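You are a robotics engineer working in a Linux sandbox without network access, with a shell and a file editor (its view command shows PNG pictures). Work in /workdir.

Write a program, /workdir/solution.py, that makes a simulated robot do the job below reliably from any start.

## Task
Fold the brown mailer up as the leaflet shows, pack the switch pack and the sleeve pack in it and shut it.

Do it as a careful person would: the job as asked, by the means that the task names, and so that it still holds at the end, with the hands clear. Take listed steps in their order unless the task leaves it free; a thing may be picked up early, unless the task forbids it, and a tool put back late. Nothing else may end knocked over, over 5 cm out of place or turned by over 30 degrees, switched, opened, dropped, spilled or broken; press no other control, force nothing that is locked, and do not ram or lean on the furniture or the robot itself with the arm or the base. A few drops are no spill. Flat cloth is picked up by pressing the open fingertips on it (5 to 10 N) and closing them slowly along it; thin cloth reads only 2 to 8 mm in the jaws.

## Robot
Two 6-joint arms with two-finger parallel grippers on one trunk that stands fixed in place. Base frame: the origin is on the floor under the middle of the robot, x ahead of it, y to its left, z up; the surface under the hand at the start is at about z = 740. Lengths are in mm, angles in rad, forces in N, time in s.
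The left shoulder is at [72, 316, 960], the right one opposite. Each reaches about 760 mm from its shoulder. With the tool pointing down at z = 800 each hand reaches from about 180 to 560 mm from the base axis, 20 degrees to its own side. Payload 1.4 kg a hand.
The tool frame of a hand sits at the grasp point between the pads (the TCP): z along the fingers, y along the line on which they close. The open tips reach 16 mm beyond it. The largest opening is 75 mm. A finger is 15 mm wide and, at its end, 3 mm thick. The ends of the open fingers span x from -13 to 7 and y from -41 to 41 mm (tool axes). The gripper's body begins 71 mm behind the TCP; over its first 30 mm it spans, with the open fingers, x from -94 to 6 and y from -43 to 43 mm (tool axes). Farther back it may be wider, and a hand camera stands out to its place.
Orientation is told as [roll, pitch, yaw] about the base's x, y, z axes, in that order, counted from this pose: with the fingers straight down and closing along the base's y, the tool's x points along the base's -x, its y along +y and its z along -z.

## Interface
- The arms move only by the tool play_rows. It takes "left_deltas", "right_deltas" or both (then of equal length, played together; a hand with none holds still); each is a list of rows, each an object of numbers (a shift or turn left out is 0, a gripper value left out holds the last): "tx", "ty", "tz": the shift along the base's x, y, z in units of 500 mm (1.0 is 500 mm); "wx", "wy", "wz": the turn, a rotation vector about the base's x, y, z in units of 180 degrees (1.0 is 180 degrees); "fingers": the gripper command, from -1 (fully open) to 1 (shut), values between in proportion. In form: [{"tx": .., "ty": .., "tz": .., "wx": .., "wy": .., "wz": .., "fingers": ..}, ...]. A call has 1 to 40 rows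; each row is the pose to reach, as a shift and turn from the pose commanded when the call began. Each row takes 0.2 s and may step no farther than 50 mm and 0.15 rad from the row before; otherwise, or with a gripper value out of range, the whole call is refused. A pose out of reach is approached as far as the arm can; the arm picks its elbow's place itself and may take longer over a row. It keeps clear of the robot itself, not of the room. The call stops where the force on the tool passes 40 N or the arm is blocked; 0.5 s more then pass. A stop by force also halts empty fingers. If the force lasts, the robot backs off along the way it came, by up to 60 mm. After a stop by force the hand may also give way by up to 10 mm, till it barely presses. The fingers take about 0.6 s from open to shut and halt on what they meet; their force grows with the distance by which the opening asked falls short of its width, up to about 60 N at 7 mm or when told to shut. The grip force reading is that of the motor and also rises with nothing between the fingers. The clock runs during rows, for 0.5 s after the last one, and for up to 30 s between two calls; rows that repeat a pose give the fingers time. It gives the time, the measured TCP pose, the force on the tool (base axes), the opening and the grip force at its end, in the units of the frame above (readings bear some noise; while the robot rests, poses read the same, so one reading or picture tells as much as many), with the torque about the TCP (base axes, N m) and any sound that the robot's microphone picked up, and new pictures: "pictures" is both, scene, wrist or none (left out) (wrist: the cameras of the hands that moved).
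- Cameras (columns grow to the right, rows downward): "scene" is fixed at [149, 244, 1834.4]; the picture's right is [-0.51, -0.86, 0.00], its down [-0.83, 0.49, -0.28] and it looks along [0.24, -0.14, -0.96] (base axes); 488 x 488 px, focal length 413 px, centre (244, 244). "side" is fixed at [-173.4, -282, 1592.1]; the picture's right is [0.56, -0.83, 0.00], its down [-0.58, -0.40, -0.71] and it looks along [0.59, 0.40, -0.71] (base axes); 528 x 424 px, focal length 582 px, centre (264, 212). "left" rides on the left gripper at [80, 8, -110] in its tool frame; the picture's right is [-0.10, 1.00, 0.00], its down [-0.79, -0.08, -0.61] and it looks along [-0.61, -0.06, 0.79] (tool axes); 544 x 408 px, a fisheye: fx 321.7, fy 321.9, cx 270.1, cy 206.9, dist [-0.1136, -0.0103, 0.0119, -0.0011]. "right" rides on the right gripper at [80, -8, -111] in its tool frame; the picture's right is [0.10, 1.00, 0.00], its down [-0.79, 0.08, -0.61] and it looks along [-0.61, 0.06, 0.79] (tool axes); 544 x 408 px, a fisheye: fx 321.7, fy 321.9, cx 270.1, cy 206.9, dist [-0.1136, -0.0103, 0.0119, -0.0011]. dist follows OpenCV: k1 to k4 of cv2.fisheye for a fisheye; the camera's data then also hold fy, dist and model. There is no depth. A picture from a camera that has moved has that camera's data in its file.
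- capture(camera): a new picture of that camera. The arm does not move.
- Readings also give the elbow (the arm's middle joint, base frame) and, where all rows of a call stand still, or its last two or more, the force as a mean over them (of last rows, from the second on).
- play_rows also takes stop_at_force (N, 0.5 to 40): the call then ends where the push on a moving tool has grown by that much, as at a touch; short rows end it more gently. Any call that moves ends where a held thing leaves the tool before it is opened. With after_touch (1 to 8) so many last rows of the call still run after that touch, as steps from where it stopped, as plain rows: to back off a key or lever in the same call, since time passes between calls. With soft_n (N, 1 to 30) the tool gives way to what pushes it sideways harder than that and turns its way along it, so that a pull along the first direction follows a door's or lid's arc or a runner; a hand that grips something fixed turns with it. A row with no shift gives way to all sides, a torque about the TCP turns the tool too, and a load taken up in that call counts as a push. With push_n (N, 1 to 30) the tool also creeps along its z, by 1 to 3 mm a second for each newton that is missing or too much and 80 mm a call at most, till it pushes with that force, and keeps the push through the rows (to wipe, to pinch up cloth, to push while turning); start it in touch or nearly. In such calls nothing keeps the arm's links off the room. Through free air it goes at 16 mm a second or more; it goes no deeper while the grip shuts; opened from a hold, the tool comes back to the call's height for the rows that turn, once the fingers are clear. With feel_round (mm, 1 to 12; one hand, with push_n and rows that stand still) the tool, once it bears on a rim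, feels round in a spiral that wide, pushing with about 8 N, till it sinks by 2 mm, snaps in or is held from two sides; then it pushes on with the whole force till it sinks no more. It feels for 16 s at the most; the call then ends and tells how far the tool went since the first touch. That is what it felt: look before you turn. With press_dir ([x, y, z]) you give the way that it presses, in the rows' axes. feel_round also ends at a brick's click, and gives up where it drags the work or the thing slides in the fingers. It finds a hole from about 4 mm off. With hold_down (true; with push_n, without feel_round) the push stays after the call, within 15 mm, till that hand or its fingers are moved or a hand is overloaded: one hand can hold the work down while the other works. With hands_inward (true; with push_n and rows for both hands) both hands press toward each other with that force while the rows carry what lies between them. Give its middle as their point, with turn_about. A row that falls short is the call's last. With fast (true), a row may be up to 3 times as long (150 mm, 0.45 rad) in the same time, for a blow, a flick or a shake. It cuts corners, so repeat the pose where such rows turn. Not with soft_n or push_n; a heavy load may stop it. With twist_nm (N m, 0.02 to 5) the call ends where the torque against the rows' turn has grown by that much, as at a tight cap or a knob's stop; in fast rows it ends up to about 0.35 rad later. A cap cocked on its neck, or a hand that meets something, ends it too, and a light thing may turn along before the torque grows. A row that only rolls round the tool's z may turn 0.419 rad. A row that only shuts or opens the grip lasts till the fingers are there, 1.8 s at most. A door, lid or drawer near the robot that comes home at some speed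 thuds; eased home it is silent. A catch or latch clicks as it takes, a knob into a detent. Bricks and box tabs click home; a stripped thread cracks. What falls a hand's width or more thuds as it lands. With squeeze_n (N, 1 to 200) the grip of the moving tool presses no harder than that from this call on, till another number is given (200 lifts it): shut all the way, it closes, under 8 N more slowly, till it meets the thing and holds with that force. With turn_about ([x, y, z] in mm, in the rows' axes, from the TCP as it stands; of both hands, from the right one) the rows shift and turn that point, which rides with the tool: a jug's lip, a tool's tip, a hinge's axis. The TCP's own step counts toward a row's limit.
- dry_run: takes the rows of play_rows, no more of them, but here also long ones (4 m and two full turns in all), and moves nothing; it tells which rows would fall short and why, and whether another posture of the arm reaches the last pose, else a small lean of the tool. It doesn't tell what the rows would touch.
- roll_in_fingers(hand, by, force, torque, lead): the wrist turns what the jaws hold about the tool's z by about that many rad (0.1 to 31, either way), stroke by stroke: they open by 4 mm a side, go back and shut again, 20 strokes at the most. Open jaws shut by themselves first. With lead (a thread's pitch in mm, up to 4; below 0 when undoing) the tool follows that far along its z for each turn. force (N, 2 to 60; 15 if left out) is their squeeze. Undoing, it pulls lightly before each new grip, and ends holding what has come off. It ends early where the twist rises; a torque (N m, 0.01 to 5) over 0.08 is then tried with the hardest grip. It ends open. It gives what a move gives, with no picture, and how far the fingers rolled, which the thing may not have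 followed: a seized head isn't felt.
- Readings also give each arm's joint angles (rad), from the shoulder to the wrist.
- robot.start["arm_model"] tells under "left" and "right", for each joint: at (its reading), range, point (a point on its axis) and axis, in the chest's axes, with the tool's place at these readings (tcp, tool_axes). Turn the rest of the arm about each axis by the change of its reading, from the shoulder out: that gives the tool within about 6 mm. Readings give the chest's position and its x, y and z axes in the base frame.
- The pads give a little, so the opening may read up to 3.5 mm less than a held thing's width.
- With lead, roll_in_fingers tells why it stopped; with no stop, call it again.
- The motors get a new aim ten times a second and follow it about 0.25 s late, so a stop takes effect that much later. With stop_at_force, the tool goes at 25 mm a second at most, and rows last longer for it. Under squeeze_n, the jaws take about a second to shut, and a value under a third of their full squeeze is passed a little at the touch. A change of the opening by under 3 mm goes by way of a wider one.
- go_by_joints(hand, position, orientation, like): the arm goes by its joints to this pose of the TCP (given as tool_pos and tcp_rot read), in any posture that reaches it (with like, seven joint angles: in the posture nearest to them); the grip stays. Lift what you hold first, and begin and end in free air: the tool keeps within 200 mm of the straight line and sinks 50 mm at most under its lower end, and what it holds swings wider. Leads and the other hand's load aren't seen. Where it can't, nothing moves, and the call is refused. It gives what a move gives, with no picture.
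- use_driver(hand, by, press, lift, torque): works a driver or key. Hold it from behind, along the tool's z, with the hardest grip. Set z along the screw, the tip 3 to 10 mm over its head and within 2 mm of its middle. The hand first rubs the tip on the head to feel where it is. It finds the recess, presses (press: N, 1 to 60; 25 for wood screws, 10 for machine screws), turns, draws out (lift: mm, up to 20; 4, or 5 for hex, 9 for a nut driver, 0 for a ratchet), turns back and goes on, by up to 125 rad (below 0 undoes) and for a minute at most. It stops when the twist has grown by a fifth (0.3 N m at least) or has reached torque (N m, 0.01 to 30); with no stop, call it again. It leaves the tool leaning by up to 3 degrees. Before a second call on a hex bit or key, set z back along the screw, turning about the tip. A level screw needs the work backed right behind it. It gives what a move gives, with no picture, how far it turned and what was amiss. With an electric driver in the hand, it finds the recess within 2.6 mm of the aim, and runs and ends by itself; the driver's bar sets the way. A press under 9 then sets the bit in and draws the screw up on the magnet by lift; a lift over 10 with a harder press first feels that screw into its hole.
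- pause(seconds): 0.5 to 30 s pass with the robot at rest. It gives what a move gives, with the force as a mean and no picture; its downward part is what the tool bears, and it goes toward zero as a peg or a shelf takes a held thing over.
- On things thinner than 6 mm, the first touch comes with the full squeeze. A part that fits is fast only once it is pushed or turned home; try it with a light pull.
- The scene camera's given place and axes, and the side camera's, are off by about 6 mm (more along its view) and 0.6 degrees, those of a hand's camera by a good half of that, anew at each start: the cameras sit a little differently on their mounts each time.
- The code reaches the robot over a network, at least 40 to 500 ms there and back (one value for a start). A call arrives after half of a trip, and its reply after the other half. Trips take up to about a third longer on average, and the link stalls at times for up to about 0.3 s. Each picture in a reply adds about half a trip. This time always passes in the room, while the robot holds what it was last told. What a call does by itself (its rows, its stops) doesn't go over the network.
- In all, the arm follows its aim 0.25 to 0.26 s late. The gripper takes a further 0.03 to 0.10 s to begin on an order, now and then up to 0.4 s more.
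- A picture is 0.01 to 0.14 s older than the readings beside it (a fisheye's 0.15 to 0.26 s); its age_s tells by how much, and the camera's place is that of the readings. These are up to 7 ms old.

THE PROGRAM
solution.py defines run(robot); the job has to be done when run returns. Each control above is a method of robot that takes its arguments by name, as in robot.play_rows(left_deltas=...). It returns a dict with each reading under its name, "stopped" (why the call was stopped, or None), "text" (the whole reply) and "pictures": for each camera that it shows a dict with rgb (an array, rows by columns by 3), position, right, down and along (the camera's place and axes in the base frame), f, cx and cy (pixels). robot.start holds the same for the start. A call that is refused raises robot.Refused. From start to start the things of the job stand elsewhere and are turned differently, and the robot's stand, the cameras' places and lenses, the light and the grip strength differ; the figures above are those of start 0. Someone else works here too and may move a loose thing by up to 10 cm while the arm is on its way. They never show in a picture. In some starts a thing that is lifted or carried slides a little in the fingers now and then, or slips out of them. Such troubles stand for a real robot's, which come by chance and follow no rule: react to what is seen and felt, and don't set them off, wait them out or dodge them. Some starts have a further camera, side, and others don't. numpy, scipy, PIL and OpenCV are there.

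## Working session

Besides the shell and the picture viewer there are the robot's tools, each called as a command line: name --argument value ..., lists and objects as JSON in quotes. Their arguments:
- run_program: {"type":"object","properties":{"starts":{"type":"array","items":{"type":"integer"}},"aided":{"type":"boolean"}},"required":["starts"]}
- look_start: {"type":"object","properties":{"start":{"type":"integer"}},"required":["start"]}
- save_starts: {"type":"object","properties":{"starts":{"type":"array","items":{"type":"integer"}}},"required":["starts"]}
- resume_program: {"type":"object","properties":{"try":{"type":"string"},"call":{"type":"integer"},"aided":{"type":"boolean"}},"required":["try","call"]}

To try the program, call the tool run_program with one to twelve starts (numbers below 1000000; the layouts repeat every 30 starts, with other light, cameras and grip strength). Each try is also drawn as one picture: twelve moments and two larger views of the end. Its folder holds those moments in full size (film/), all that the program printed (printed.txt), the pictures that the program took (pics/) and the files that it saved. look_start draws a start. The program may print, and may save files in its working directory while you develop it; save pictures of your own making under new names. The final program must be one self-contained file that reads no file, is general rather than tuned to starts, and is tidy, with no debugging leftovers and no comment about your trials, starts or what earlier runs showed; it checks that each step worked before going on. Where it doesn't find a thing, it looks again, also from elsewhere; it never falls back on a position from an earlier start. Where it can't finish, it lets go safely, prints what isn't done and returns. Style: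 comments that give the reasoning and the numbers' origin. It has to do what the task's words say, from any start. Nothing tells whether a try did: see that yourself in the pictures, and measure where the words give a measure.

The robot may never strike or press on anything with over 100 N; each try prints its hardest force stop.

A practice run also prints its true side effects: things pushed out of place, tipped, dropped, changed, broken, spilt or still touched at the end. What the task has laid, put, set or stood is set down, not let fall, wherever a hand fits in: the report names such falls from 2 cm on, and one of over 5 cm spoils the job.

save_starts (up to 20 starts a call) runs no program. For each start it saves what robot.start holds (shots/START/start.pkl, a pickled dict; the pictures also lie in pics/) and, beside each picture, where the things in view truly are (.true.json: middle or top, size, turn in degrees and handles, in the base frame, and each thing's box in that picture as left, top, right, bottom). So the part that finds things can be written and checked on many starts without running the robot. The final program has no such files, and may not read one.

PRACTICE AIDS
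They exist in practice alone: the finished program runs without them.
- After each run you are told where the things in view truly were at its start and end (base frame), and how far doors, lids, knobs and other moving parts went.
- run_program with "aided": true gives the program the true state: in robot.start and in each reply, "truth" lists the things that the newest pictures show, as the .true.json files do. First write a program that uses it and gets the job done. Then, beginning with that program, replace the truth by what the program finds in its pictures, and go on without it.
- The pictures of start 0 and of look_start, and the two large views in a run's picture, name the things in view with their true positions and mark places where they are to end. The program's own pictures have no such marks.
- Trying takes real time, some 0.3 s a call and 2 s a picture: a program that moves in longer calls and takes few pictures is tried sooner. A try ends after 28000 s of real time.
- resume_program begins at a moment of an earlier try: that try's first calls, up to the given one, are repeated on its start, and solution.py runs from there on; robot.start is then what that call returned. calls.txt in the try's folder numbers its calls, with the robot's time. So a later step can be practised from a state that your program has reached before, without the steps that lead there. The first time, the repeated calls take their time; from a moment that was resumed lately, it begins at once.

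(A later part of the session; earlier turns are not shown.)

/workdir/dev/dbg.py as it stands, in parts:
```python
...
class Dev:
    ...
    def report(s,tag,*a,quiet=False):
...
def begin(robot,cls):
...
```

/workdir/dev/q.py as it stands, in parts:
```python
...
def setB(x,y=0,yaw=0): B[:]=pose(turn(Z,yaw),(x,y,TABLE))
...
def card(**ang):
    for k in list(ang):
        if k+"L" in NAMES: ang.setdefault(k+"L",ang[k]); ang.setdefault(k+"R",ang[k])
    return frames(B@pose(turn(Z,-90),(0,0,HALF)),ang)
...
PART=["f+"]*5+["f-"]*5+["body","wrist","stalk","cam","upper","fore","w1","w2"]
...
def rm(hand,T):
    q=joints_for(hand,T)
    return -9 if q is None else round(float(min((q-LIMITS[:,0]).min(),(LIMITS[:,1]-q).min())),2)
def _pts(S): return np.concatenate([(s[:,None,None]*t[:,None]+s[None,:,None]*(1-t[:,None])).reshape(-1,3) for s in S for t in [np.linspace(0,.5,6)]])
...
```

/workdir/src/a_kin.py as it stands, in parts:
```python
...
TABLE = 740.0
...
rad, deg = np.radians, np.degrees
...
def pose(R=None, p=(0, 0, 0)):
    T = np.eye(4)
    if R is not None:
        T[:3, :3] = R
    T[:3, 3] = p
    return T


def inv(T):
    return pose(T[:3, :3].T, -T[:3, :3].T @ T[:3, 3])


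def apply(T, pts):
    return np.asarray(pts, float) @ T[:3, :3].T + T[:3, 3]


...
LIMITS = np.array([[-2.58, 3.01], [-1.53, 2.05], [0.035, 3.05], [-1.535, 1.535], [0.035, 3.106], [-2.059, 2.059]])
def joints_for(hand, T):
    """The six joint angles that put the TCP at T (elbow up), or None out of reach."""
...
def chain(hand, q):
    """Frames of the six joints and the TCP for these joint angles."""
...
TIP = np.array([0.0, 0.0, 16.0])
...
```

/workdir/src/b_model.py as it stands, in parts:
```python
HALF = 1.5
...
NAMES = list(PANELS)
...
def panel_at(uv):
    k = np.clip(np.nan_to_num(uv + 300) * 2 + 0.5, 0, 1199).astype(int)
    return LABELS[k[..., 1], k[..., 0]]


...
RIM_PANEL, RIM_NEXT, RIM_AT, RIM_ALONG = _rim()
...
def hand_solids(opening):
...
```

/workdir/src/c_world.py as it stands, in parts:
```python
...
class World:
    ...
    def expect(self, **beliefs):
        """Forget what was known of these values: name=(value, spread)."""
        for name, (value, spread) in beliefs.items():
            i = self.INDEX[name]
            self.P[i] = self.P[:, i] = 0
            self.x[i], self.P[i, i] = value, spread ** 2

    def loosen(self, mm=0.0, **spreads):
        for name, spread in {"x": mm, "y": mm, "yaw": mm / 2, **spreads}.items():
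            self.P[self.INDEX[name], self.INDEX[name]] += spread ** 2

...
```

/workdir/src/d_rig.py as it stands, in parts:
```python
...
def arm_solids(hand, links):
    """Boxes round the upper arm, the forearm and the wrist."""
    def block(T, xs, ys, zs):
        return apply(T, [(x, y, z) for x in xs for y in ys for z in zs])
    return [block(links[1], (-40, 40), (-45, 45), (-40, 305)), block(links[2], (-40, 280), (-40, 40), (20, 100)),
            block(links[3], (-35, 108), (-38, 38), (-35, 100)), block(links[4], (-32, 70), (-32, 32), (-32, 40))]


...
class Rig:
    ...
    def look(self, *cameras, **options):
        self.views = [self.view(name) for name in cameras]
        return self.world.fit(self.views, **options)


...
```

```bash
cd /workdir; cat src/c_world.py; cat dev/v.py; cat dev/e5.py; cat dev/mk.sh
```

```text
class View:
    """One picture with its lens and its place as the robot gives it."""

    def __init__(self, name, pic):
        self.name = name
        self.rgb = np.ascontiguousarray(pic["rgb"]).astype(np.uint8)
        u, _, vt = np.linalg.svd(np.array([pic["right"], pic["down"], pic["along"]], float).T)
        self.given = pose(u @ vt, pic["position"])
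        self.f = np.array([pic["f"], pic.get("fy", pic["f"])], float)
        self.c = np.array([pic["cx"], pic["cy"]], float)
        self.dist = np.array(pic["dist"], float) if pic.get("model") == "fisheye" else None
        self.soft = cv2.GaussianBlur(self.rgb.astype(np.float32), (0, 0), 0.7)
        self.hidden = np.ones(self.rgb.shape[:2], np.uint8)
        self.hidden[3:-3, 3:-3] = 0
        if self.dist is not None:
            rows, cols = np.indices(self.hidden.shape)
            self.hidden[np.hypot(cols - self.c[0], rows - self.c[1]) > 0.885 * self.f[0]] = 1
        self.joints = self.strain = None

    def project(self, T, points):
        P = (np.asarray(points, float) - T[:3, 3]) @ T[:3, :3]
        if self.dist is None:
            return P[..., :2] / np.maximum(P[..., 2:], 1.0) * self.f + self.c
        r = np.maximum(np.hypot(P[..., 0], P[..., 1]), 1e-9)
        t = np.arctan2(r, P[..., 2])
        return P[..., :2] * (t * np.polyval([*self.dist[::-1], 1], t * t) / r)[..., None] * self.f + self.c

    def sample(self, pixels):
        g = pixels.astype(np.float32)
        return (cv2.remap(self.soft, g[..., 0], g[..., 1], cv2.INTER_LINEAR),
                cv2.remap(self.hidden, g[..., 0], g[..., 1], cv2.INTER_NEAREST, borderValue=1) == 0)

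    def plan(self, T, xs, ys, z):
        """The level plane at height z as a picture with rows along x, and where it is in sight."""
        gx, gy = np.meshgrid(xs, ys, indexing="ij")
        return self.sample(self.project(T, np.stack([gx, gy, np.full(gx.shape, z)], -1)))

    def hide(self, T, solids, margin):
        mask = np.zeros_like(self.hidden)
        for solid in solids:
            ahead = solid[(solid - T[:3, 3]) @ T[:3, 2] > 5]
            if len(ahead) > 2:
                cv2.fillConvexPoly(mask, cv2.convexHull(self.project(T, ahead).astype(np.int32)), 1)
        self.hidden |= cv2.dilate(mask, np.ones((2 * margin + 1,) * 2, np.uint8))


def finger_tips(view, mount, opening):
    """The pixels of the two open fingertips in their own hand's picture, or None."""
    tips = []
    along, across = np.arange(-45, 30, 0.25), np.arange(-30, 30, 0.25)
    for s in (1, -1):
        p = np.array([5, s * (opening / 2 + 1), 16.0])
        a, b = view.project(mount, [p, p - 10 * Z])
        d = unit(a - b)
        n = np.array([-d[1], d[0]])
        im = view.sample(a + along[:, None, None] * d + across[None, :, None] * n)[0].mean(2)
        level = (np.percentile(im[:60], 20) + np.median(im[120:])) / 2
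        for _ in range(2):
            blobs = ndimage.label(im < level)[0]
            root = blobs[20][blobs[20] > 0]
            if not len(root):
                return None
            finger = blobs == np.bincount(root).argmax()
            end = np.flatnonzero(finger.any(1)).max()
            if not 50 < end < 280 or finger[end - 16].sum() > 50:
                return None
            middle = np.nonzero(finger[end - 16:])[1].mean()
            level = (im[end - 30, int(middle)] + im[end + 14, int(middle)]) / 2
        tips.append(a + along[end] * d + (across[0] + middle * 0.25) * n)
    return np.array(tips)


def first_hits(F, eye, points):
    """For the rays from eye through points: where (1 is at the point) they meet each panel, else infinity."""
    R, o = F[:, :3, :3], F[:, :3, 3]
    e = np.einsum("pi,pij->pj", eye - o, R)
    d = (points - eye) @ R
    t = -e[:, 2:] / np.where(abs(d[..., 2]) < 1e-6, 1e-6, d[..., 2])
    inside = panel_at(e[:, None, :2] + t[..., None] * d[..., :2]) == np.arange(len(F))[:, None]
    return np.where(inside & (t > 0), t, np.inf)


class World:
    """All that is estimated from pictures, as one Gaussian."""
    ARM = np.r_[1.0, 1.2, 1.2, 2.2, 2.2, 2.8, [0.9] * 3, [5.0] * 3, 0.07, 0.4, [0.3] * 3, [0.25] * 3]
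    FIXED = np.r_[6.0, 6.0, 12.0, [0.6] * 3]
    AT = {"left": slice(0, 20), "right": slice(20, 40), "scene": slice(40, 46), "side": slice(46, 52)}
    BOX = ["x", "y", "z", "roll", "pitch", "yaw"] + NAMES[1:]
    INDEX = {name: 52 + i for i, name in enumerate(BOX)}

    def __init__(self):
        spread = np.r_[self.ARM, self.ARM, self.FIXED, self.FIXED, 15, 15, 0.1, 0.03, 0.03, 4, [0.1] * 16]
        self.x, self.P = np.zeros(len(spread)), np.diag(spread ** 2)
        self["z"] = TABLE + HALF
        self.mount = {}

    def __getitem__(self, name):
        return self.x[self.INDEX[name]]

    def __setitem__(self, name, value):
        self.x[self.INDEX[name]] = value

    def spread(self, name):
        return np.sqrt(self.P[self.INDEX[name], self.INDEX[name]])

    def expect(self, **beliefs):
        """Forget what was known of these values: name=(value, spread)."""
        for name, (value, spread) in beliefs.items():
            i = self.INDEX[name]
            self.P[i] = self.P[:, i] = 0
            self.x[i], self.P[i, i] = value, spread ** 2

    def loosen(self, mm=0.0, **spreads):
        for name, spread in {"x": mm, "y": mm, "yaw": mm / 2, **spreads}.items():
            self.P[self.INDEX[name], self.INDEX[name]] += spread ** 2

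    def floor(self):
        b = self.x[52:58]
        return pose(turn(Z, b[5]) @ from_rotvec(rad([b[3], b[4], 0])), b[:3])

    def ground(self):
        """The mailer's axes, level, with the origin on the table under the middle of its floor."""
        return pose(turn(Z, self["yaw"]), (self["x"], self["y"], TABLE))

    def panels(self, **angles):
        return frames(self.floor(), {**dict(zip(NAMES[1:], self.x[58:])), **angles})

    def _base(self, hand, a):
        foot, R = np.array([60, 300 * SIGN[hand], 920.0]), from_rotvec(rad(a[6:9]))
        return pose(R, foot - R @ foot + a[9:12])

    @staticmethod
    def _joint_error(hand, a, q, strain):
        torque = weight_torques(hand, chain(hand, q)) + STIFF * strain
        return rad(a[:6] - (0.12 + a[12]) * np.clip(torque / (STIFF * DRAG), -1, 1)
                   - (1 + a[13]) * torque * (0.04, 0.04, 0.04, 0.1, 0.1, 0.1))

    def tool(self, hand, q, strain, a=None):
        """Where the TCP truly is when the joints read q and trail their command by strain."""
        a = self.x[self.AT[hand]] if a is None else a
        return self._base(hand, a) @ chain(hand, q + self._joint_error(hand, a, q, strain))[-1]

    def true_joints(self, hand, T):
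        return joints_for(hand, inv(self._base(hand, self.x[self.AT[hand]])) @ T)

    def reading_for(self, hand, q, strain):
        return q - self._joint_error(hand, self.x[self.AT[hand]], q, strain)

    def camera(self, view, a=None):
        a = self.x[self.AT[view.name]] if a is None else a
        if view.name not in HANDS:
            return view.given @ pose(from_rotvec(rad(a[3:])), a[:3])
        R = from_rotvec(rad(a[14:17]))
        return (self.tool(view.name, view.joints, view.strain, a) @ pose(R, TIP - R @ TIP + a[17:20])
                @ self.mount[view.name])

    def _camera_slopes(self, view):
        """Shift and turn (own axes) of the camera for each unit of its parameters and of this picture's jitter."""
        a, back = self.x[self.AT[view.name]], inv(self.camera(view))
        moved = [back @ self.camera(view, a + 0.01 * e) for e in np.eye(len(a))]
        slopes = np.array([[*D[:3, 3], D[2, 1], D[0, 2], D[1, 0]] for D in moved]).T * 100
        if view.name not in HANDS:
            return slopes, np.diag([0.05] * 3 + [2e-4] * 3)
        loose = 1 + 0.5 * abs(view.strain * STIFF).max()
        return slopes, np.diag([0.35] * 3 + [rad(0.09)] * 3) * loose

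    def rim_in(self, view, T):
        """The rim points that this view shows: indices, places, pixels, outward normals, and which have card behind."""
        F = np.array(list(self.panels().values()))
        R, eye = F[RIM_PANEL, :3, :3], T[:3, 3]
        p = np.einsum("nij,nj->ni", R, RIM_AT) + F[RIM_PANEL, :3, 3]
        t, face = np.einsum("nij,nj->ni", R, RIM_ALONG), R[:, :, 2]
        out = np.cross(t, face)
        k = np.cross(t, p - eye)
        far = np.linalg.norm(p - eye, axis=1)
        across = np.linalg.norm(k, axis=1)
        k *= (np.sign((k * out).sum(1)) / np.maximum(across, 1e-6))[:, None]
        crease = RIM_NEXT != 255
        p = p + HALF * np.where(crease[:, None], k, np.sign((k * face).sum(1))[:, None] * face)
        pixel = far / view.f[0]
        hits = first_hits(F, eye, p + k * (2.5 * pixel)[:, None]).min(0)
        covered = first_hits(F, eye, p - k * (2.0 * pixel)[:, None])
        covered[RIM_PANEL, np.arange(len(p))] = np.inf
        covered[RIM_NEXT[crease], np.flatnonzero(crease)] = np.inf
        open_ = np.isinf(hits)
        keep = (across > 0.25 * far) & (open_ | ((hits - 1) * far > 6) & ((covered.min(0) - 1) * far > -4))
        uv = view.project(T, p)
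        keep &= view.sample(uv[None])[1][0] & ((p - eye) @ T[:3, 2] > 20)
        i = np.flatnonzero(keep)
        p, uv = p[i], uv[i]
        grad = np.stack([view.project(T, p + 0.01 * e) - uv for e in np.eye(3)], 2) * 100
        along = np.einsum("nij,nj->ni", grad, t[i])
        normal = np.c_[along[:, 1], -along[:, 0]] / np.linalg.norm(along, axis=1)[:, None]
        normal *= np.sign(np.einsum("ni,nij,nj->n", normal, grad, k[i]))[:, None]
        return i, p, uv, normal, np.einsum("ni,nij->nj", normal, grad), open_[i]

    def _box_slopes(self, panel, p, g):
        F = self.panels()
        M = F["floor"]
        moment = np.cross(p - M[:3, 3], g) * rad(1)
        J = np.zeros((len(p), 22))
        J[:, :3], J[:, 3:6] = g, moment @ np.c_[M[:3, :2], Z]
        for j, name in enumerate(NAMES[1:]):
            _, at, axis, _ = PANELS[name]
            on = CARRIES[j + 1, panel]
            J[on, 6 + j] = np.cross(p[on] - apply(F[name], (*at, 0)), g[on]) @ (F[name][:3, :3] @ axis) * rad(1)
        return J

    def fit(self, views, rounds=7, inner=False):
        """Pull the model's rim onto the edges in these pictures; gives the share of the rim that lies on one."""
        n, x0 = len(self.x), self.x.copy()
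        size = n + 6 * len(views)
        C = np.eye(size)
        C[:n, :n] = self.P
        prior, d = np.linalg.inv(C), np.zeros(size)
        slopes = [self._camera_slopes(v) for v in views]
        wide = C
        for turn_ in range(rounds):
            Js, offsets, widths, found, panels = [], [], [], [], []
            for j, (view, (slope, jitter)) in enumerate(zip(views, slopes)):
                own = slice(n + 6 * j, n + 6 * j + 6)
                e = jitter @ d[own]
                T = view.T = self.camera(view) @ pose(from_rotvec(e[3:]), e[:3])
                i, p, uv, normal, g, open_ = self.rim_in(view, T)
                if not inner:
                    i, p, uv, normal, g, open_ = (a[open_] for a in (i, p, uv, normal, g, open_))
                if not len(i):
                    continue
                Jc = -np.c_[g @ T[:3, :3], np.cross(p - T[:3, 3], g) @ T[:3, :3]]
                J = np.zeros((len(i), size))
                J[:, self.AT[view.name]], J[:, own] = Jc @ slope, Jc @ jitter
                J[:, 52:n] = self._box_slopes(RIM_PANEL[i], p, g)
                width = np.clip(2.5 * np.sqrt(((J @ wide) * J).sum(1)), 3, 45)
                offset, ok = find_edges(view, uv, normal, width, open_)
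                Js.append(J), offsets.append(offset), widths.append(width), found.append(ok * np.where(open_, 1, .3))
                panels.append(RIM_PANEL[i])
                view.marks = uv, normal, offset, ok, open_
            if not Js:
                self.x = x0
                return 0.0
            J, r, width, ok, panel = map(np.concatenate, (Js, offsets, widths, found, panels))
            step = np.zeros(size)
            for k in range(5):
                scale = np.maximum(0.8, width / (2 + 2 * k))
                w = ok / (1 + ((r - J @ step) / scale) ** 2) ** (1 + (k > 1)) / (1.5 * scale) ** 2
                H = prior + J.T @ (J * w[:, None])
                step = np.linalg.solve(H, J.T @ (w * r) - prior @ d)
            d += step
            self.x = x0 + d[:n]
            C = np.linalg.inv(H)
            wide = 0.35 * wide + 0.65 * C
        self.P = (C[:n, :n] + C[:n, :n].T) / 2
        good = (ok > 0) & (abs(r - J @ step) < 1.5)
        self.support = {name: (int(good[panel == i].sum()), int((panel == i).sum())) for i, name in enumerate(NAMES)}
        return good.mean()


def _carries(upper, name):
    return name is not None and (name == upper or _carries(upper, PANELS[name][0]))


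CARRIES = np.array([[_carries(a, b) for b in NAMES] for a in NAMES])


def edge_strength(view, uv, normal, steps, open_):
    colour, seen = view.sample(uv[:, None] + steps[None, :, None] * normal[:, None])
    brown, light = colour[..., 0] - colour[..., 1], colour.mean(2)
    level = light.mean(1, keepdims=True) + 20
    return np.where(open_[:, None], brown[:, :-2] - brown[:, 2:], abs(light[:, :-2] - light[:, 2:])) / level * seen[:, 1:-1]


def find_edges(view, uv, normal, width, open_):
    """How far along each normal the nearest good edge lies (pixels), and whether there is one."""
    reach = int(np.ceil(width.max())) + 2
    steps = np.arange(-reach, reach + 1.0)
    strength, steps = edge_strength(view, uv, normal, steps, open_), steps[1:-1]
    near = np.clip(1 - 0.5 * (steps / width[:, None]) ** 2, 0, 1) * (abs(steps) <= width[:, None])
    peak = (strength[:, 1:-1] >= strength[:, :-2]) & (strength[:, 1:-1] >= strength[:, 2:])
    score = (strength * near)[:, 1:-1] * peak
    j, rows = score.argmax(1) + 1, np.arange(len(uv))
    a, b, c = strength[rows, j - 1], strength[rows, j], strength[rows, j + 1]
    return steps[j] + np.clip(0.5 * (a - c) / np.minimum(a - 2 * b + c, -1e-6), -1, 1), score.max(1) > 0.05


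def find_blank(view, T):
    """The flat blank's place and turn in a picture of the whole table, and how well it matches (1 is fully)."""
    cell = 5.0
    xs, ys = np.arange(-150, 1000, cell), np.arange(-700, 700, cell)
    colour, seen = view.plan(T, xs, ys, TABLE + 2 * HALF)
    brown = (colour[..., 0] - colour[..., 1]) / (colour.mean(2) + 10)
    middle = seen & (abs(xs - 480) < 200)[:, None] & (abs(ys - 50) < 400)
    low, high = np.percentile(brown[middle], (20, 92))
    card = (np.clip(((brown - low) / (high - low) - 0.6) * 5, -1, 1) * seen).astype(np.float32)
    grid = np.stack(np.meshgrid(*[np.arange(-300, 301, cell)] * 2, indexing="ij"), -1)
    best = (-1,)
    for yaw in range(-270, 90, 4):
        shape = (panel_at(grid @ turn(Z, yaw)[:2, :2]) != 255).astype(np.float32)
        pattern = 2 * shape - cv2.dilate(shape, np.ones((7, 7), np.uint8))
        _, score, _, (col, row) = cv2.minMaxLoc(cv2.matchTemplate(card, pattern, cv2.TM_CCORR))
        best = max(best, (score / abs(pattern).sum(), xs[row] + 300, ys[col] + 300, yaw))
    return best
"""v.py RUN cols scale [crop=x0,y0,x1,y1] [m] tag:cam ...  -> dev/a.png ; m = overlay model"""
import sys,pickle; sys.path.insert(0,'/workdir/dev')
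from q import *
def shots(run):
    f=open(glob.glob('/workdir/runs/%s*'%run)[0]+'/shots.pkl','rb'); out=[]
    while True:
        try: out.append(pickle.load(f))
        except EOFError: return out
def mkview(d):
    v=View.__new__(View); v.__dict__.update(d); v.soft=cv2.GaussianBlur(v.rgb.astype(np.float32),(0,0),0.7); return v
def mkworld(s):
    w=World(); w.__dict__.update({k:(v.copy() if hasattr(v,'copy') else v) for k,v in s['world'].items()}); return w
def paint(v,w,sc,crop=None,model=True,label=""):
    im=cv2.resize(v.rgb[...,::-1],None,fx=sc,fy=sc,interpolation=cv2.INTER_CUBIC if sc>1 else cv2.INTER_AREA)
    if model:
        F=w.panels()
        for n in NAMES:
            o=np.array(PANELS[n][3],float); o=np.concatenate([np.linspace(a,b,6) for a,b in zip(o,np.roll(o,-1,0))])
            cv2.polylines(im,[((v.project(v.T,apply(F[n],np.c_[o,np.zeros(len(o))]))+.5)*sc*8).astype(np.int32)],True,(0,255,255),1,cv2.LINE_AA,3)
    if crop is None and v.name not in HANDS:
        c=v.project(v.T,apply(w.floor(),(0,30,40))); r=210*v.f[0]/np.linalg.norm(v.T[:3,3]-w.floor()[:3,3])
        k=408/(2*r); im=cv2.warpAffine(im,np.array([[k,0,(272-c[0]*k)*sc],[0,k,(204-c[1]*k)*sc]]),(int(544*sc),int(408*sc)),flags=cv2.INTER_CUBIC)
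    elif crop: im=im[int(crop[1]*sc):int(crop[3]*sc),int(crop[0]*sc):int(crop[2]*sc)].copy()
    cv2.putText(im,label,(3,12),0,0.45,(255,255,255),1,cv2.LINE_AA); return im
def sheet(ims,cols):
    h,w=max(i.shape[0] for i in ims),max(i.shape[1] for i in ims); S=np.zeros((h*-(-len(ims)//cols),w*cols,3),np.uint8)
    for k,i in enumerate(ims): S[k//cols*h:k//cols*h+i.shape[0],k%cols*w:k%cols*w+i.shape[1]]=i
    cv2.imwrite('/workdir/dev/a.png',S)
if __name__=="__main__":
    S=shots(sys.argv[1]); crop=None; model=False; ims=[]
    for a in sys.argv[4:]:
        if a=="m": model=not model
        elif a.startswith("crop="): crop=eval(a[5:] or "None")
        else:
            t,c=a.split(":"); s,d=[(s,d) for s in S if t in (s['tag'],str(s['n'])) for d in s['views'] if d['name'].startswith(c)][-1]
            ims.append(paint(mkview(d),mkworld(s),float(sys.argv[3]),crop,model,a))
    sheet(ims,int(sys.argv[2]))
def run(robot):
    s,tag=begin(robot,Setup)
    t=time.process_time()
    s.find_mailer(); s.report("found",time.process_time()-t)
    for a in s.arms.values(): s.calibrate(a)
    s.report("side",s.world.fit(s.overview[1:],rounds=10),time.process_time()-t)
    s.check("cal")
#!/bin/bash
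cd /workdir; cat src/*.py dev/dbg.py "$@" > solution.py; python3 -m py_compile solution.py
```

View /workdir/start0/pics/000_side.png

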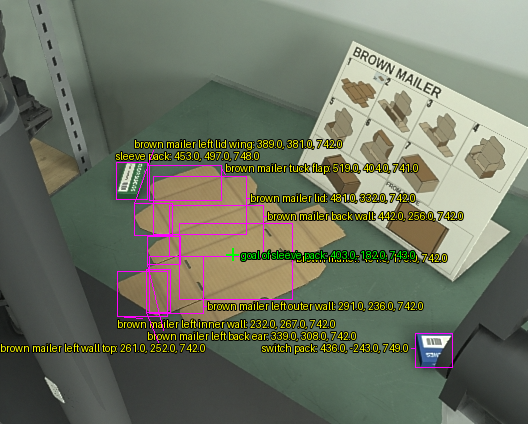

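```bash
cd /workdir; ls runs | tail -5; ls runs/043_start26; cat runs/043_start26/report.txt | cut -c1-250; tail -12 runs/041_start26/report.txt | cut -c1-250
```

```text
039_start26
040_start26
041_start26
042_start26
043_start26
calls.txt
ck_moved.pkl
ck_pried.pkl
film
film.png
joints.txt
pics
printed.txt
report.txt
shots.pkl
solution.py
138 t0 look 0.98 0.80 | 402.4 -30.3 -81.2 back=73 || M=(403, -25, 741, -81, 0) bearL=1.1 bearR=-1.2 fearL=1.2 fearR=1.1 wingL=1.0 wingR=-1.3
145 t189 look 0.62 0.86 | 429.2 -8.8 -94.6 back=73 || M=(430, -3, 741, -94, 0) bearL=1.0 bearR=-1.2 fearL=1.1 fearR=1.0 wingL=1.0 wingR=-1.3
151 t197 look 0.58 0.87 | 444.4 5.0 -87.1 back=73 || M=(445, 12, 741, -87, 0) bearL=1.0 bearR=-1.2 fearL=1.1 fearR=1.0 wingL=1.0 wingR=-1.3
155 t203 look 0.83 | 445.1 4.3 -87.0 back=73 || M=(445, 12, 742, -87, 0) bearL=1.0 bearR=-1.2 fearL=1.1 fearR=1.0 wingL=1.0 wingR=-1.3
CHECKPOINT moved call 156
159 t211 pry  | 445.1 4.3 -87.0 back=73 || M=(444, 11, 742, -86, 0) bearL=1.0 bearR=-1.2 fearL=48 fearR=1.0 wingR=-1.3
161 t213 off  | 445.1 4.3 -87.0 back=73 || M=(444, 11, 742, -86, 0) bearL=1.0 bearR=-1.2 fearL=20 fearR=1.0 wingR=-1.3
163 t213 look 0.75 | 444.7 4.9 -86.8 back=73 fearL=21 || M=(444, 11, 742, -86, 0) bearL=1.0 bearR=-1.2 fearL=20 fearR=1.0 wingR=-1.3
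CHECKPOINT pried call 164
107 t148 look 0.98 0.74 | 383.5 2.8 -84.1 back=43 wingL=9 || M=(384, 8, 742, -84, 0) bearL=1.3 bearR=1.1 fearR=1.3 wingL=8 wingR=-1.4
111 t154 in  | 383.5 2.8 -84.1 back=43 wingL=9 || M=(366, -15, 745, -83, 4) back=41 bearL=1.3 bearR=1.1 wingL=7 wingR=-1.4
113 t157 grip  | 383.5 2.8 -84.1 back=43 wingL=9 || M=(376, -19, 742, -83, 0) back=40 bearL=18 bearR=1.1 lid=2.2 wingL=12 wingR=-1.3
CHECKPOINT grip call 114
118 t160 b70  | 383.5 2.8 -84.1 back=43 wingL=9 || M=(378, -20, 743, -81, 1) back=65 bearL=6 bearR=1.1 outerL=1.3 wingL=6 wingR=-1.3
122 t164 b100  | 383.5 2.8 -84.1 back=43 wingL=9 || M=(378, -20, 746, -81, 3) back=95 bearL=-6 bearR=1.1 fearR=1.3 outerL=3.3 wingL=-1.7 wingR=-1.3
126 t166 b125  | 383.5 2.8 -84.1 back=43 wingL=9 || M=(369, -21, 742, -92, 0) back=124 bearL=-6 bearR=1.1 fearL=1.3 wingL=-3.0 wingR=-1.3
130 t169 b145  | 383.5 2.8 -84.1 back=43 wingL=9 || M=(375, -25, 741, -91, 0) back=143 bearL=-12 bearR=-12 fearL=1.3 wingL=-7 wingR=-1.3
134 t177 rest  | 383.5 2.8 -84.1 back=43 wingL=9 || M=(403, -25, 741, -81, 0) bearL=1.1 bearR=-1.2 fearL=1.2 fearR=1.1 wingL=1.0 wingR=-1.3
CHECKPOINT back call 135
```

```bash
cd /workdir; cat > dev/e10.py <<'E'
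def run(robot):
    s,tag=begin(robot,Setup); w=s.world
    w.expect(x=(400,12),y=(-25,12),yaw=(-83,5),back=(83,4),lid=(0,2),wingL=(2,4))
    for k in range(5):
        r=robot.capture(camera="side"); print(r.get("t"),[(t["name"][13:],t["now"]) for t in r["truth"] if t["name"][13:] in("back wall","lid","tuck flap")],end=" ")
        r=robot.capture(camera="scene"); print([(t["name"][13:],t["now"]) for t in r["truth"] if t["name"][13:] in("back wall","lid","tuck flap")],end=" ")
        if k==0: print([t["name"][13:] for t in r["truth"]])
        w.loosen(1,back=5,lid=1); s.look("scene","side","left","right",rounds=10); print("vis %.1f %.1f"%(w["back"],w["lid"]))
        robot.pause(seconds=5*2**k if k<3 else 30)
    s.report("x",quiet=True)
E
bash dev/mk.sh dev/h.py dev/e10.py
```

```text
(no output)
```

resume_program --try "runs/041_start26" --call 135 --aided true

```text
start 26: the program ran to its end; ended at 286 s after 35 calls; force stops 0; side effects: none; picture: runs/044_start26/film.png
truly, at the start (base frame, mm): brown mailer middle [392.0, 27.0, 742.0], turned -76.0 degrees; switch pack middle [404.0, -317.0, 749.0], turned -107.0 degrees; brown mailer inside top [395.0, 28.0, 743.0], turned -76.0 degrees; sleeve pack middle [565.0, 377.0, 748.0], turned 3.0 degrees; brown mailer right front ear middle [336.0, -105.0, 742.0], turned to -0.0 degrees (shut 90.0, open 0.0); brown mailer right outer wall middle [421.0, -93.0, 742.0], turned to -0.0 degrees (shut 90.0, open 0.0); brown mailer right wall top middle [429.0, -126.0, 742.0], turned to -0.0 degrees (shut 90.0, open 0.0); brown mailer right inner wall middle [437.0, -158.0, 742.0], turned to -0.0 degrees (shut 90.0, open 0.0); brown mailer front wall middle [307.0, 7.0, 742.0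], turned to -0.0 degrees (shut 90.0, open 0.0); brown mailer right back ear middle [502.0, -64.0, 742.0], turned to -0.0 degrees (shut 90.0, open 0.0); brown mailer back wall middle [476.0, 48.0, 742.0], turned to -0.0 degrees (shut 90.0, open 0.0); brown mailer left front ear middle [281.0, 119.0, 742.0], turned to -0.0 degrees (shut 90.0, open 0.0); brown mailer left inner wall middle [346.0, 213.0, 742.0], turned to -0.0 degrees (shut 90.0, open 0.0); brown mailer left outer wall middle [362.0, 148.0, 742.0], turned to -0.0 degrees (shut 90.0, open 0.0); brown mailer right lid wing middle [584.0, -33.0, 742.0], turned to -0.0 degrees (shut 90.0, open 0.0); brown mailer left wall top middle [354.0, 181.0, 742.0], turned to -0.0 degrees (shut 90.0, open 0.0)
truly, at the end (base frame, mm): brown mailer middle [403.0, -25.0, 741.0], turned -81.0 degrees; switch pack middle [404.0, -317.0, 749.0], turned -107.0 degrees; brown mailer inside top [407.0, -24.0, 743.0], turned -81.0 degrees; sleeve pack middle [565.0, 377.0, 748.0], turned 3.0 degrees; brown mailer right inner wall middle [434.0, -213.0, 742.0], turned to 0.2 degrees (shut 90.0, open 0.0); brown mailer right wall top middle [428.0, -181.0, 742.0], turned to -0.0 degrees (shut 90.0, open 0.0); brown mailer left lid wing middle [476.0, 93.0, 853.0], turned to 1.0 degrees (shut 90.0, open 0.0); brown mailer right outer wall middle [423.0, -147.0, 742.0], turned to 0.1 degrees (shut 90.0, open 0.0); brown mailer left back ear middle [449.0, 99.0, 770.0], turned to 1.1 degrees (shut 90.0, open 0.0); brown mailer right back ear middle [486.0, -128.0, 769.0], turned to -1.2 degrees (shut 90.0, open 0.0); brown mailer left inner wall middle [373.0, 164.0, 743.0], turned to 0.1 degrees (shut 90.0, open 0.0); brown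 mailer right lid wing middle [510.0, -113.0, 853.0], turned to -1.3 degrees (shut 90.0, open 0.0); brown mailer left wall top middle [378.0, 131.0, 742.0], turned to 0.9 degrees (shut 90.0, open 0.0); brown mailer right front ear middle [337.0, -152.0, 742.0], turned to 1.1 degrees (shut 90.0, open 0.0); brown mailer left outer wall middle [384.0, 98.0, 742.0], turned to 0.4 degrees (shut 90.0, open 0.0); brown mailer left front ear middle [300.0, 75.0, 742.0], turned to 1.2 degrees (shut 90.0, open 0.0)
truly, parts that move: brown mailer right front ear turns from 90 (shut) to 0 (open) degrees: -0 at the start, -0 to 1.1 on the way, 1.1 at the end; brown mailer right outer wall turns from 90 (shut) to 0 (open) degrees: -0 at the start, -0 to 0.1 on the way, 0.1 at the end; brown mailer right wall top turns from 90 (shut) to 0 (open) degrees: -0 at the start, -0 to -0 on the way, -0 at the end; brown mailer right inner wall turns from 90 (shut) to 0 (open) degrees: -0 at the start, -0 to 0.2 on the way, 0.2 at the end; brown mailer front wall turns from 90 (shut) to 0 (open) degrees: -0 at the start, -0 to -0 on the way, -0 at the end; brown mailer right back ear turns from 90 (shut) to 0 (open) degrees: -0 at the start, -1.2 to -0 on the way, -1.2 at the end; brown mailer back wall turns from 90 (shut) to 0 (open) degrees: -0 at the start, -0 to -0 on the way, -0 at the end; brown mailer left front ear turns from 90 (shut) to 0 (open) degrees: -0 at the start, -0 to 1.2 on the way, 1.2 at the end
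resumed /workdir/runs/041_start26/ck_back.pkl mismatch 0.9
None [] [] ['', '', 'inside', '', 'right inner wall', 'right wall top', 'left lid wing', 'right outer wall', 'left back ear', 'left inner wall', 'right back ear', 'left wall top', 'right lid wing', 'right front ear', 'left outer wall', 'left front ear']
vis 73.4 -0.6
None [] [] vis 73.4 -0.5
None [] [] vis 73.4 -0.5
None [] [] vis 73.5 -0.6
None [] [] vis 73.5 -0.6
```

```bash
cd /workdir
cat >> dev/q.py <<'E'
# fast clearance: card points against the hand's solids in the tool frame
_g5=np.stack(np.meshgrid(np.arange(-224,224,6.),np.arange(-118,284,6.)),-1).reshape(-1,2); _l5=panel_at(_g5)
_PT={n:np.r_[np.c_[_g5[_l5==i],np.zeros((_l5==i).sum())],RIM_AT[RIM_PANEL==i]] for i,n in enumerate(NAMES)}
import functools
@functools.lru_cache(None)
def _planes(op):
    out=[]
    for s in hand_solids(op):
        e=np.unique(ConvexHull(s).equations.round(4),axis=0); out.append(np.r_[e,np.repeat(e[:1],10-len(e),0)])
    return np.array(out)
_ARM=[(2,(-40,280),(-40,40),(20,100)),(3,(-35,108),(-38,38),(-35,100)),(4,(-32,70),(-32,32),(-32,40))]
def fast(hand,T,op,F,skip=()):
    """room(rad), card clearance, table clearance, slab clearance"""
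    q=joints_for(hand,T)
    if q is None: return -9,-99,-99,-99,""
    room=min((q-LIMITS[:,0]).min(),(LIMITS[:,1]-q).min()); E=_planes(op); Ti=inv(T); best=(99,""); links=chain(hand,q)
    for n in NAMES:
        W=apply(F[n],_PT[n]); p=apply(Ti,W)
        k=(abs(p[:,1])<80)&(p[:,2]<40)&(abs(p[:,0])<135)
        if k.any():
            d=(np.einsum("spj,nj->spn",E[:,:,:3],p[k])+E[:,:,3:]).max(1).min(1)-HALF
            if n in skip: d[[0,1,5,6]]=99
            best=min(best,(d.min(),n+":"+PART[d.argmin()]+str(d.argmin()%5)))
        if W[:,2].max()>TABLE+70:
            for j,*b in _ARM:
                b=np.array(b); p=apply(inv(links[j]),W); best=min(best,(np.maximum(b[:,0]-p,p-b[:,1]).max(1).min(),n+":arm%d"%j))
    S=np.array(list(apply(T,hand_solids(op)))+arm_solids(hand,links)[2:])
    z=S[:,:,2].min(1)-TABLE; z[[0,5]]=99
    p=_pts(S[10:]); sl=np.maximum(p[:,0]-160,np.maximum(830-p[:,2],p[:,2]-900)).min()
    return room,best[0],z.min(),sl,best[1]
def tw(wall,a,e,phi,flip=1,u=100,r=26,back=0,off=0,side="L",**ang):
    g=1 if wall=="back" else -1; ear=("bear" if g>0 else "fear")+side; sg=1 if side=="L" else -1
    F=card(**{**ang,wall:a,ear:e})
    z=np.array([sg*np.cos(rad(phi)),-g*np.sin(rad(phi)),0]); O=np.c_[np.cross(Z,z),Z,z]
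    if O[1,0]*g*flip>0: O=O*[-1,-1,1]
    return pose(None,F[wall][:3,:3]@(-back*z+off*Z))@F[ear]@pose(O,np.array([-sg*u,g*(56.5+r),0])-O@TIP),F,(ear,wall)
E
cd dev; python3 - <<'E'
from q import *
setB(444,5,3)
for back in (0,20,40,60):
    T,F,sk=tw("front",0,42,37,-1,r=32,back=back,off=10,back_=0); T[2,3]+=20
    t=time.time(); print(back,fast("left",T,28,F,sk),time.time()-t)
E
tail -3 /workdir/runs/043_start26/printed.txt | cut -c1-400
```

```text
0 (np.float64(0.234048351959955), np.float64(27.320913326131233), np.float64(37.84996021466134), np.float64(9.873788392234616), 'outerL:f+0') 0.004144906997680664
20 (np.float64(0.16703859096713192), np.float64(37.03538356568648), np.float64(37.84996021466134), np.float64(-2.540716965792484), 'outerL:f+0') 0.0010843276977539062
40 (np.float64(0.1033120433902277), np.float64(55.07556797098113), np.float64(37.84996021466134), np.float64(-6.710271852880396), 'innerL:f+0') 0.000978231430053711
60 (np.float64(0.043535480191027265), np.float64(68.85826044498597), np.float64(37.84996021466134), np.float64(-10.817738936727892), 'innerL:f+0') 0.0008556842803955078
  File "solution.py", line 675, in play
    raise Trouble(why)
<run_path>.Trouble: left hand out of reach, approached as far as the arm can: row 9 (row 9: the arm would meet the robot's body; short by 17.0 mm and 0.105 rad)
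```

```bash
cd /workdir/dev; cat > p1.py <<'E'
from q import *
AS=[0,15,30,45,60,75,90,105,120,135,147]; ES=list(range(-30,61,10))
def score(hand,wall,a,e,phi,flip,u,r,**ang):
    T,F,sk=tw(wall,a,e,phi,flip,u=u,r=r,side=hand[0].upper(),**ang)
    if rm(hand,T)<0.02: return -50,"room"
    room,c,z,sl,who=fast(hand,T,3,F,sk)
    ez=apply(F[sk[0]],_PT[sk[0]])[:,2].min()-TABLE
    return min((room*100-8,"room"),(c*2,who),(z-6,"table"),(sl-15,"slab"),(99 if a<60 else (ez-2)*8,"ear"))
def plan(hand,wall,phi,flip,u=105,r=30,AS=AS,**ang):
    best=None
    for a in AS:
        sc=[score(hand,wall,a,e,phi,flip,u,r,**ang) for e in ES]
        if best is None: best=[(s[0],[e],"%s@%d"%(s[1],a)) for s,e in zip(sc,ES)]
        else:
            nb=[]
            for i,e in enumerate(ES):
                p=max(best[max(0,i-2):i+3],key=lambda b:(b[0],-abs(b[1][-1]-e)))
                nb.append((min(p[0],sc[i][0]),p[1]+[e],p[2] if p[0]<=sc[i][0] else "%s@%d"%(sc[i][1],a)))
            best=nb
        if max(best)[0]<-20: return (-99,[],"%s@%d"%(max(sc)[1],a))
    b=max(best); return (round(b[0]),)+b[1:]
if __name__=="__main__":
  for hand,wall,ang in (("left","back",{}),("right","front",dict(back_=0))):
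    for x0,y0 in ((340,0),(400,0),(400,70),(450,0)):
        for psi in (0,20,40):
            setB(x0,y0,psi); print(hand,x0,y0,psi,max((plan(hand,wall,phi,flip),phi,flip) for phi in (25,33,41) for flip in (1,-1)))
E
sed -i 's/def tw(wall,a,e,phi,flip=1,u=100,r=26,back=0,off=0,side="L",\*\*ang)/def tw(wall,a,e,phi,flip=1,u=100,r=26,out=0,off=0,side="L",**ang)/; s/(-back\*z+off\*Z)/(-out*z+off*Z)/' q.py; time python3 - < p1.py
```

```text
Traceback (most recent call last):
  File "<stdin>", line 26, in <module>
  File "<stdin>", line 26, in <genexpr>
  File "<stdin>", line 12, in plan
  File "<stdin>", line 7, in score
NameError: name '_PT' is not defined

real	0m0.548s
user	0m0.469s
sys	0m0.062s
```

```bash
cd /workdir/dev; sed -i 's/_PT\b/PT/g' q.py p1.py; time python3 - < p1.py
```

```text
left 340 0 0 ((-99, [], 'table@90'), 25, 1)
left 340 0 20 ((-14, [60, 40, 40, 40, 20, 0, -20, -30, -30, -30, -30], 'slab@147'), 33, 1)
left 340 0 40 ((-99, [], 'wingL:body0@105'), 41, 1)
left 400 0 0 ((-99, [], 'room@0'), 41, 1)
left 400 0 20 ((-12, [60, 40, 40, 40, 20, 0, -20, -30, -30, -30, -20], 'wingL:f+3@60'), 33, 1)
left 400 0 40 ((-15, [60, 40, 40, 40, 40, 20, 0, -20, -30, -30, -30], 'slab@147'), 33, 1)
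left 400 70 0 ((-99, [], 'room@0'), 41, 1)
left 400 70 20 ((-99, [], 'table@90'), 25, 1)
left 400 70 40 ((-16, [60, 40, 40, 40, 20, 0, -20, -30, -30, -30, -30], 'slab@147'), 33, 1)
left 450 0 0 ((-99, [], 'room@0'), 41, 1)
left 450 0 20 ((-99, [], 'table@90'), 25, 1)
left 450 0 40 ((-12, [60, 40, 40, 40, 40, 20, 0, -20, -30, -30, -30], 'wingL:f+3@75'), 33, 1)
right 340 0 0 ((-99, [], 'slab@0'), 41, 1)
right 340 0 20 ((-9, [30, 30, 20, 20, 20, 20, 0, -20, -20, -20, -20], 'table@90'), 33, -1)
right 340 0 40 ((-12, [60, 40, 40, 40, 30, 10, -10, -30, -30, -30, -30], 'table@75'), 33, -1)
right 400 0 0 ((-99, [], 'table@90'), 25, -1)
right 400 0 20 ((-9, [50, 40, 40, 40, 40, 20, 0, -20, -20, -20, -20], 'table@90'), 33, -1)
right 400 0 40 ((-99, [], 'room@45'), 25, -1)
right 400 70 0 ((-99, [], 'table@105'), 33, -1)
right 400 70 20 ((-9, [50, 40, 40, 40, 40, 20, 0, -20, -20, -20, -20], 'table@90'), 33, -1)
right 400 70 40 ((-99, [], 'table@45'), 25, -1)
right 450 0 0 ((-12, [60, 40, 20, 20, 20, 20, 0, -10, -10, -10, -10], 'table@147'), 41, -1)
right 450 0 20 ((-99, [], 'table@75'), 25, -1)
right 450 0 40 ((-99, [], 'table@45'), 33, -1)
real	0m6.431s
user	0m6.372s
sys	0m0.032s
```

```bash
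cd /workdir/dev; cat > p2.py <<'E'
from p1 import *
import p1,functools,itertools
p1.score=functools.lru_cache(None)(p1.score)
for hand,wall in (("left","back"),("right","front")):
    for x0,y0 in ((330,30),(390,30),(450,30)):
        for psi in (0,20,40):
            setB(x0,y0,psi); p1.score.cache_clear(); print(hand[0],x0,y0,psi,end=": ")
            for lo,hi in ((0,147),(0,60),(0,90),(15,147),(45,147)):
                b=max((plan(hand,wall,phi,flip,u,r,[a for a in AS if lo<=a<=hi]),phi,flip,u,r) for phi in (20,30,38,46,54) for flip in (1,-1) for u,r in ((118,22),(118,32)))
                print("[%d-%d] %d %s ph%d f%d r%d e%s |"%(lo,hi,b[0][0],b[0][2],b[1],b[2],b[4],b[0][1][:1]+b[0][1][-1:]) if b[0][0]>-9 else "- |",end=" ")
            print()
E
time python3 - < p2.py
```

```text
l 330 30 0: - | [0-60] 26 ear@60 ph20 f1 r22 e[60, 60] | - | [15-147] -8 table@90 ph30 f1 r32 e[60, -20] | [45-147] 11 room@45 ph54 f-1 r32 e[10, -30] | 
l 330 30 20: - | [0-60] 21 table@0 ph30 f1 r32 e[60, 30] | [0-90] -3 wingL:f+3@75 ph38 f1 r32 e[60, 40] | - | - | 
l 330 30 40: - | [0-60] -2 table@60 ph30 f1 r32 e[50, 10] | - | - | - | 
l 390 30 0: - | - | - | [15-147] -8 table@90 ph30 f1 r32 e[60, -10] | [45-147] -3 table@45 ph46 f-1 r22 e[10, -20] | 
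l 390 30 20: [0-147] -8 table@90 ph30 f1 r32 e[60, -30] | [0-60] 26 ear@60 ph20 f1 r32 e[60, 60] | [0-90] -8 table@90 ph30 f1 r32 e[60, 60] | [15-147] -8 table@90 ph30 f1 r32 e[60, -30] | [45-147] -3 table@45 ph54 f-1 r32 e[0, -30] | 
l 390 30 40: - | [0-60] 14 table@60 ph30 f1 r32 e[60, 20] | [0-90] 0 slab@75 ph38 f1 r22 e[60, 60] | - | - | 
l 450 30 0: - | - | - | - | [45-147] -8 table@90 ph30 f1 r32 e[50, -10] | 
l 450 30 20: - | [0-60] 26 ear@60 ph20 f1 r22 e[60, 60] | - | [15-147] -8 table@90 ph30 f1 r32 e[50, -10] | [45-147] -3 table@45 ph54 f-1 r32 e[0, -10] | 
l 450 30 40: [0-147] -8 table@90 ph30 f1 r32 e[60, -30] | [0-60] 26 ear@60 ph20 f1 r32 e[60, 60] | [0-90] 5 table@0 ph38 f1 r32 e[60, 60] | [15-147] -8 table@90 ph30 f1 r32 e[60, -30] | [45-147] -8 table@90 ph30 f1 r32 e[50, -30] | 
r 330 30 0: - | - | - | - | [45-147] -3 room@45 ph38 f1 r22 e[60, -10] | 
r 330 30 20: - | [0-60] 2 table@60 ph20 f-1 r22 e[30, 50] | - | - | [45-147] 6 room@147 ph46 f-1 r32 e[60, -20] | 
r 330 30 40: [0-147] -6 table@90 ph38 f-1 r22 e[60, -30] | [0-60] 23 table@0 ph38 f-1 r32 e[50, 30] | [0-90] 12 table@0 ph46 f-1 r32 e[60, 10] | [15-147] -6 table@90 ph38 f-1 r22 e[60, -30] | [45-147] -6 table@90 ph38 f-1 r22 e[60, -30] | 
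r 390 30 0: - | - | - | - | [45-147] 18 ear@147 ph46 f1 r32 e[40, -30] | 
r 390 30 20: [0-147] -2 room@147 ph38 f-1 r32 e[40, -20] | [0-60] 20 table@60 ph30 f-1 r32 e[40, 40] | [0-90] 9 slab@0 ph46 f-1 r22 e[60, 20] | [15-147] -2 room@147 ph38 f-1 r32 e[40, -20] | [45-147] -2 room@147 ph38 f-1 r32 e[60, -20] | 
r 390 30 40: - | [0-60] 12 table@0 ph46 f-1 r32 e[60, 40] | [0-90] 12 table@0 ph46 f-1 r32 e[60, -10] | - | - | 
r 450 30 0: [0-147] -3 table@147 ph46 f-1 r32 e[60, -10] | [0-60] 23 table@60 ph30 f-1 r22 e[50, 50] | [0-90] 9 slab@0 ph46 f-1 r22 e[60, 40] | [15-147] -3 table@147 ph46 f-1 r32 e[60, -10] | [45-147] 18 ear@147 ph46 f1 r22 e[30, -30] | 
r 450 30 20: - | [0-60] 23 ear@60 ph38 f-1 r32 e[60, 30] | [0-90] 12 table@0 ph46 f-1 r32 e[60, 10] | - | - | 
r 450 30 40: - | [0-60] 11 table@60 ph46 f-1 r32 e[60, 10] | [0-90] 7 room@75 ph46 f-1 r32 e[60, -20] | - | - | 
real	0m31.122s
user	0m30.088s
sys	0m0.066s
```

```bash
cd /workdir/dev; cat > p3.py <<'E'
from q import *
import sys
AS=[0,20,45,60,75,90,110,130,147]
def sc(hand,wall,a,e,phi,flip,u,r,op=3,out=0,**ang):
    T,F,sk=tw(wall,a,e,phi,flip,u=u,r=r,out=out,side=hand[0].upper(),**ang)
    q=rm(hand,T)
    if q<0.0: return (max(q*100,-200)-8,"room@%d"%a)
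    room,c,z,sl,who=fast(hand,T,op,F,sk)
    ez=apply(F[sk[0]],PT[sk[0]])[:,2].min()-TABLE
    v,n=min((room*100-8,"room"),(c*2+(20 if "wing" in who and ":f" in who else 6),who),(z-3,"table"),(sl-12,"slab"),(99 if a<60 else (ez-2)*8,"ear"))
    return v,"%s@%d"%(n,a)
def path(p,hand,wall,flip,u,x0=None,all_=False,**ang):
    phi,r,e0,e1,e2,e3,xa,ya,pa,xb,yb,pb=p; xa=x0 or xa; out=[]
    for a in AS:
        k=min(a/45,1); setB(xa+k*(xb-xa),ya+k*(yb-ya),pa+k*(pb-pa))
        out.append(sc(hand,wall,a,np.interp(a,(0,45,90,147),(e0,e1,e2,e3)),phi,flip,u,r,**ang))
    for d in (-1,1):
        setB(xa+8*d,ya,pa-4*d*(1 if wall=="back" else -1)); out.append(sc(hand,wall,0,e0,phi,flip,u,r,3,35,**ang))
    return sorted(out)[:5] if all_ else -min(out)[0]+0.05*e0+0.02*abs(xa-xb)+0.02*abs(ya-yb)+0.05*abs(pa-pb)+0.02*abs(e1)+0.05*abs(e2)
if __name__=="__main__":
  for hand,wall,flip,u,x0,ang in (("left","back",1,120,400,{}),("left","back",1,120,305,{}),("right","front",-1,112,None,dict(back=73))):
    b=[(30,55),(22,38),(35,62),(0,60),(-15,25),(-24,0),(390,450),(-40,80),(0,45),(390,450),(-40,80),(-20,30)]
    f=optimize.differential_evolution(lambda p:path(p,hand,wall,flip,u,x0,**ang),b,popsize=6,maxiter=60,seed=1,polish=False,tol=0)
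    print(hand,wall,x0,f.x.round(),[(round(v),n) for v,n in path(f.x,hand,wall,flip,u,x0,True,**ang)],flush=True)
E
time python3 - < p3.py
```

```text
left back 400 [ 36.  38.  62.  25.   1. -23. 444.  57.  40. 398.  57.  15.] [(16, 'ear@147'), (16, 'table@0'), (16, 'table@0'), (16, 'table@0'), (17, 'table@90')]
left back 305 [ 36.  38.  62.  23.  -1. -24. 412.  39.  25. 405.  31.  14.] [(16, 'table@75'), (16, 'table@0'), (16, 'table@0'), (16, 'table@0'), (16, 'table@90')]
right front None [ 37.  38.  37.  56.  -9. -23. 430. -37.  20. 394. -39.  16.] [(8, 'wingR:cam3@147'), (8, 'table@110'), (8, 'table@75'), (10, 'table@90'), (12, 'table@130')]
real	4m43.419s
user	4m32.425s
sys	0m0.280s
```

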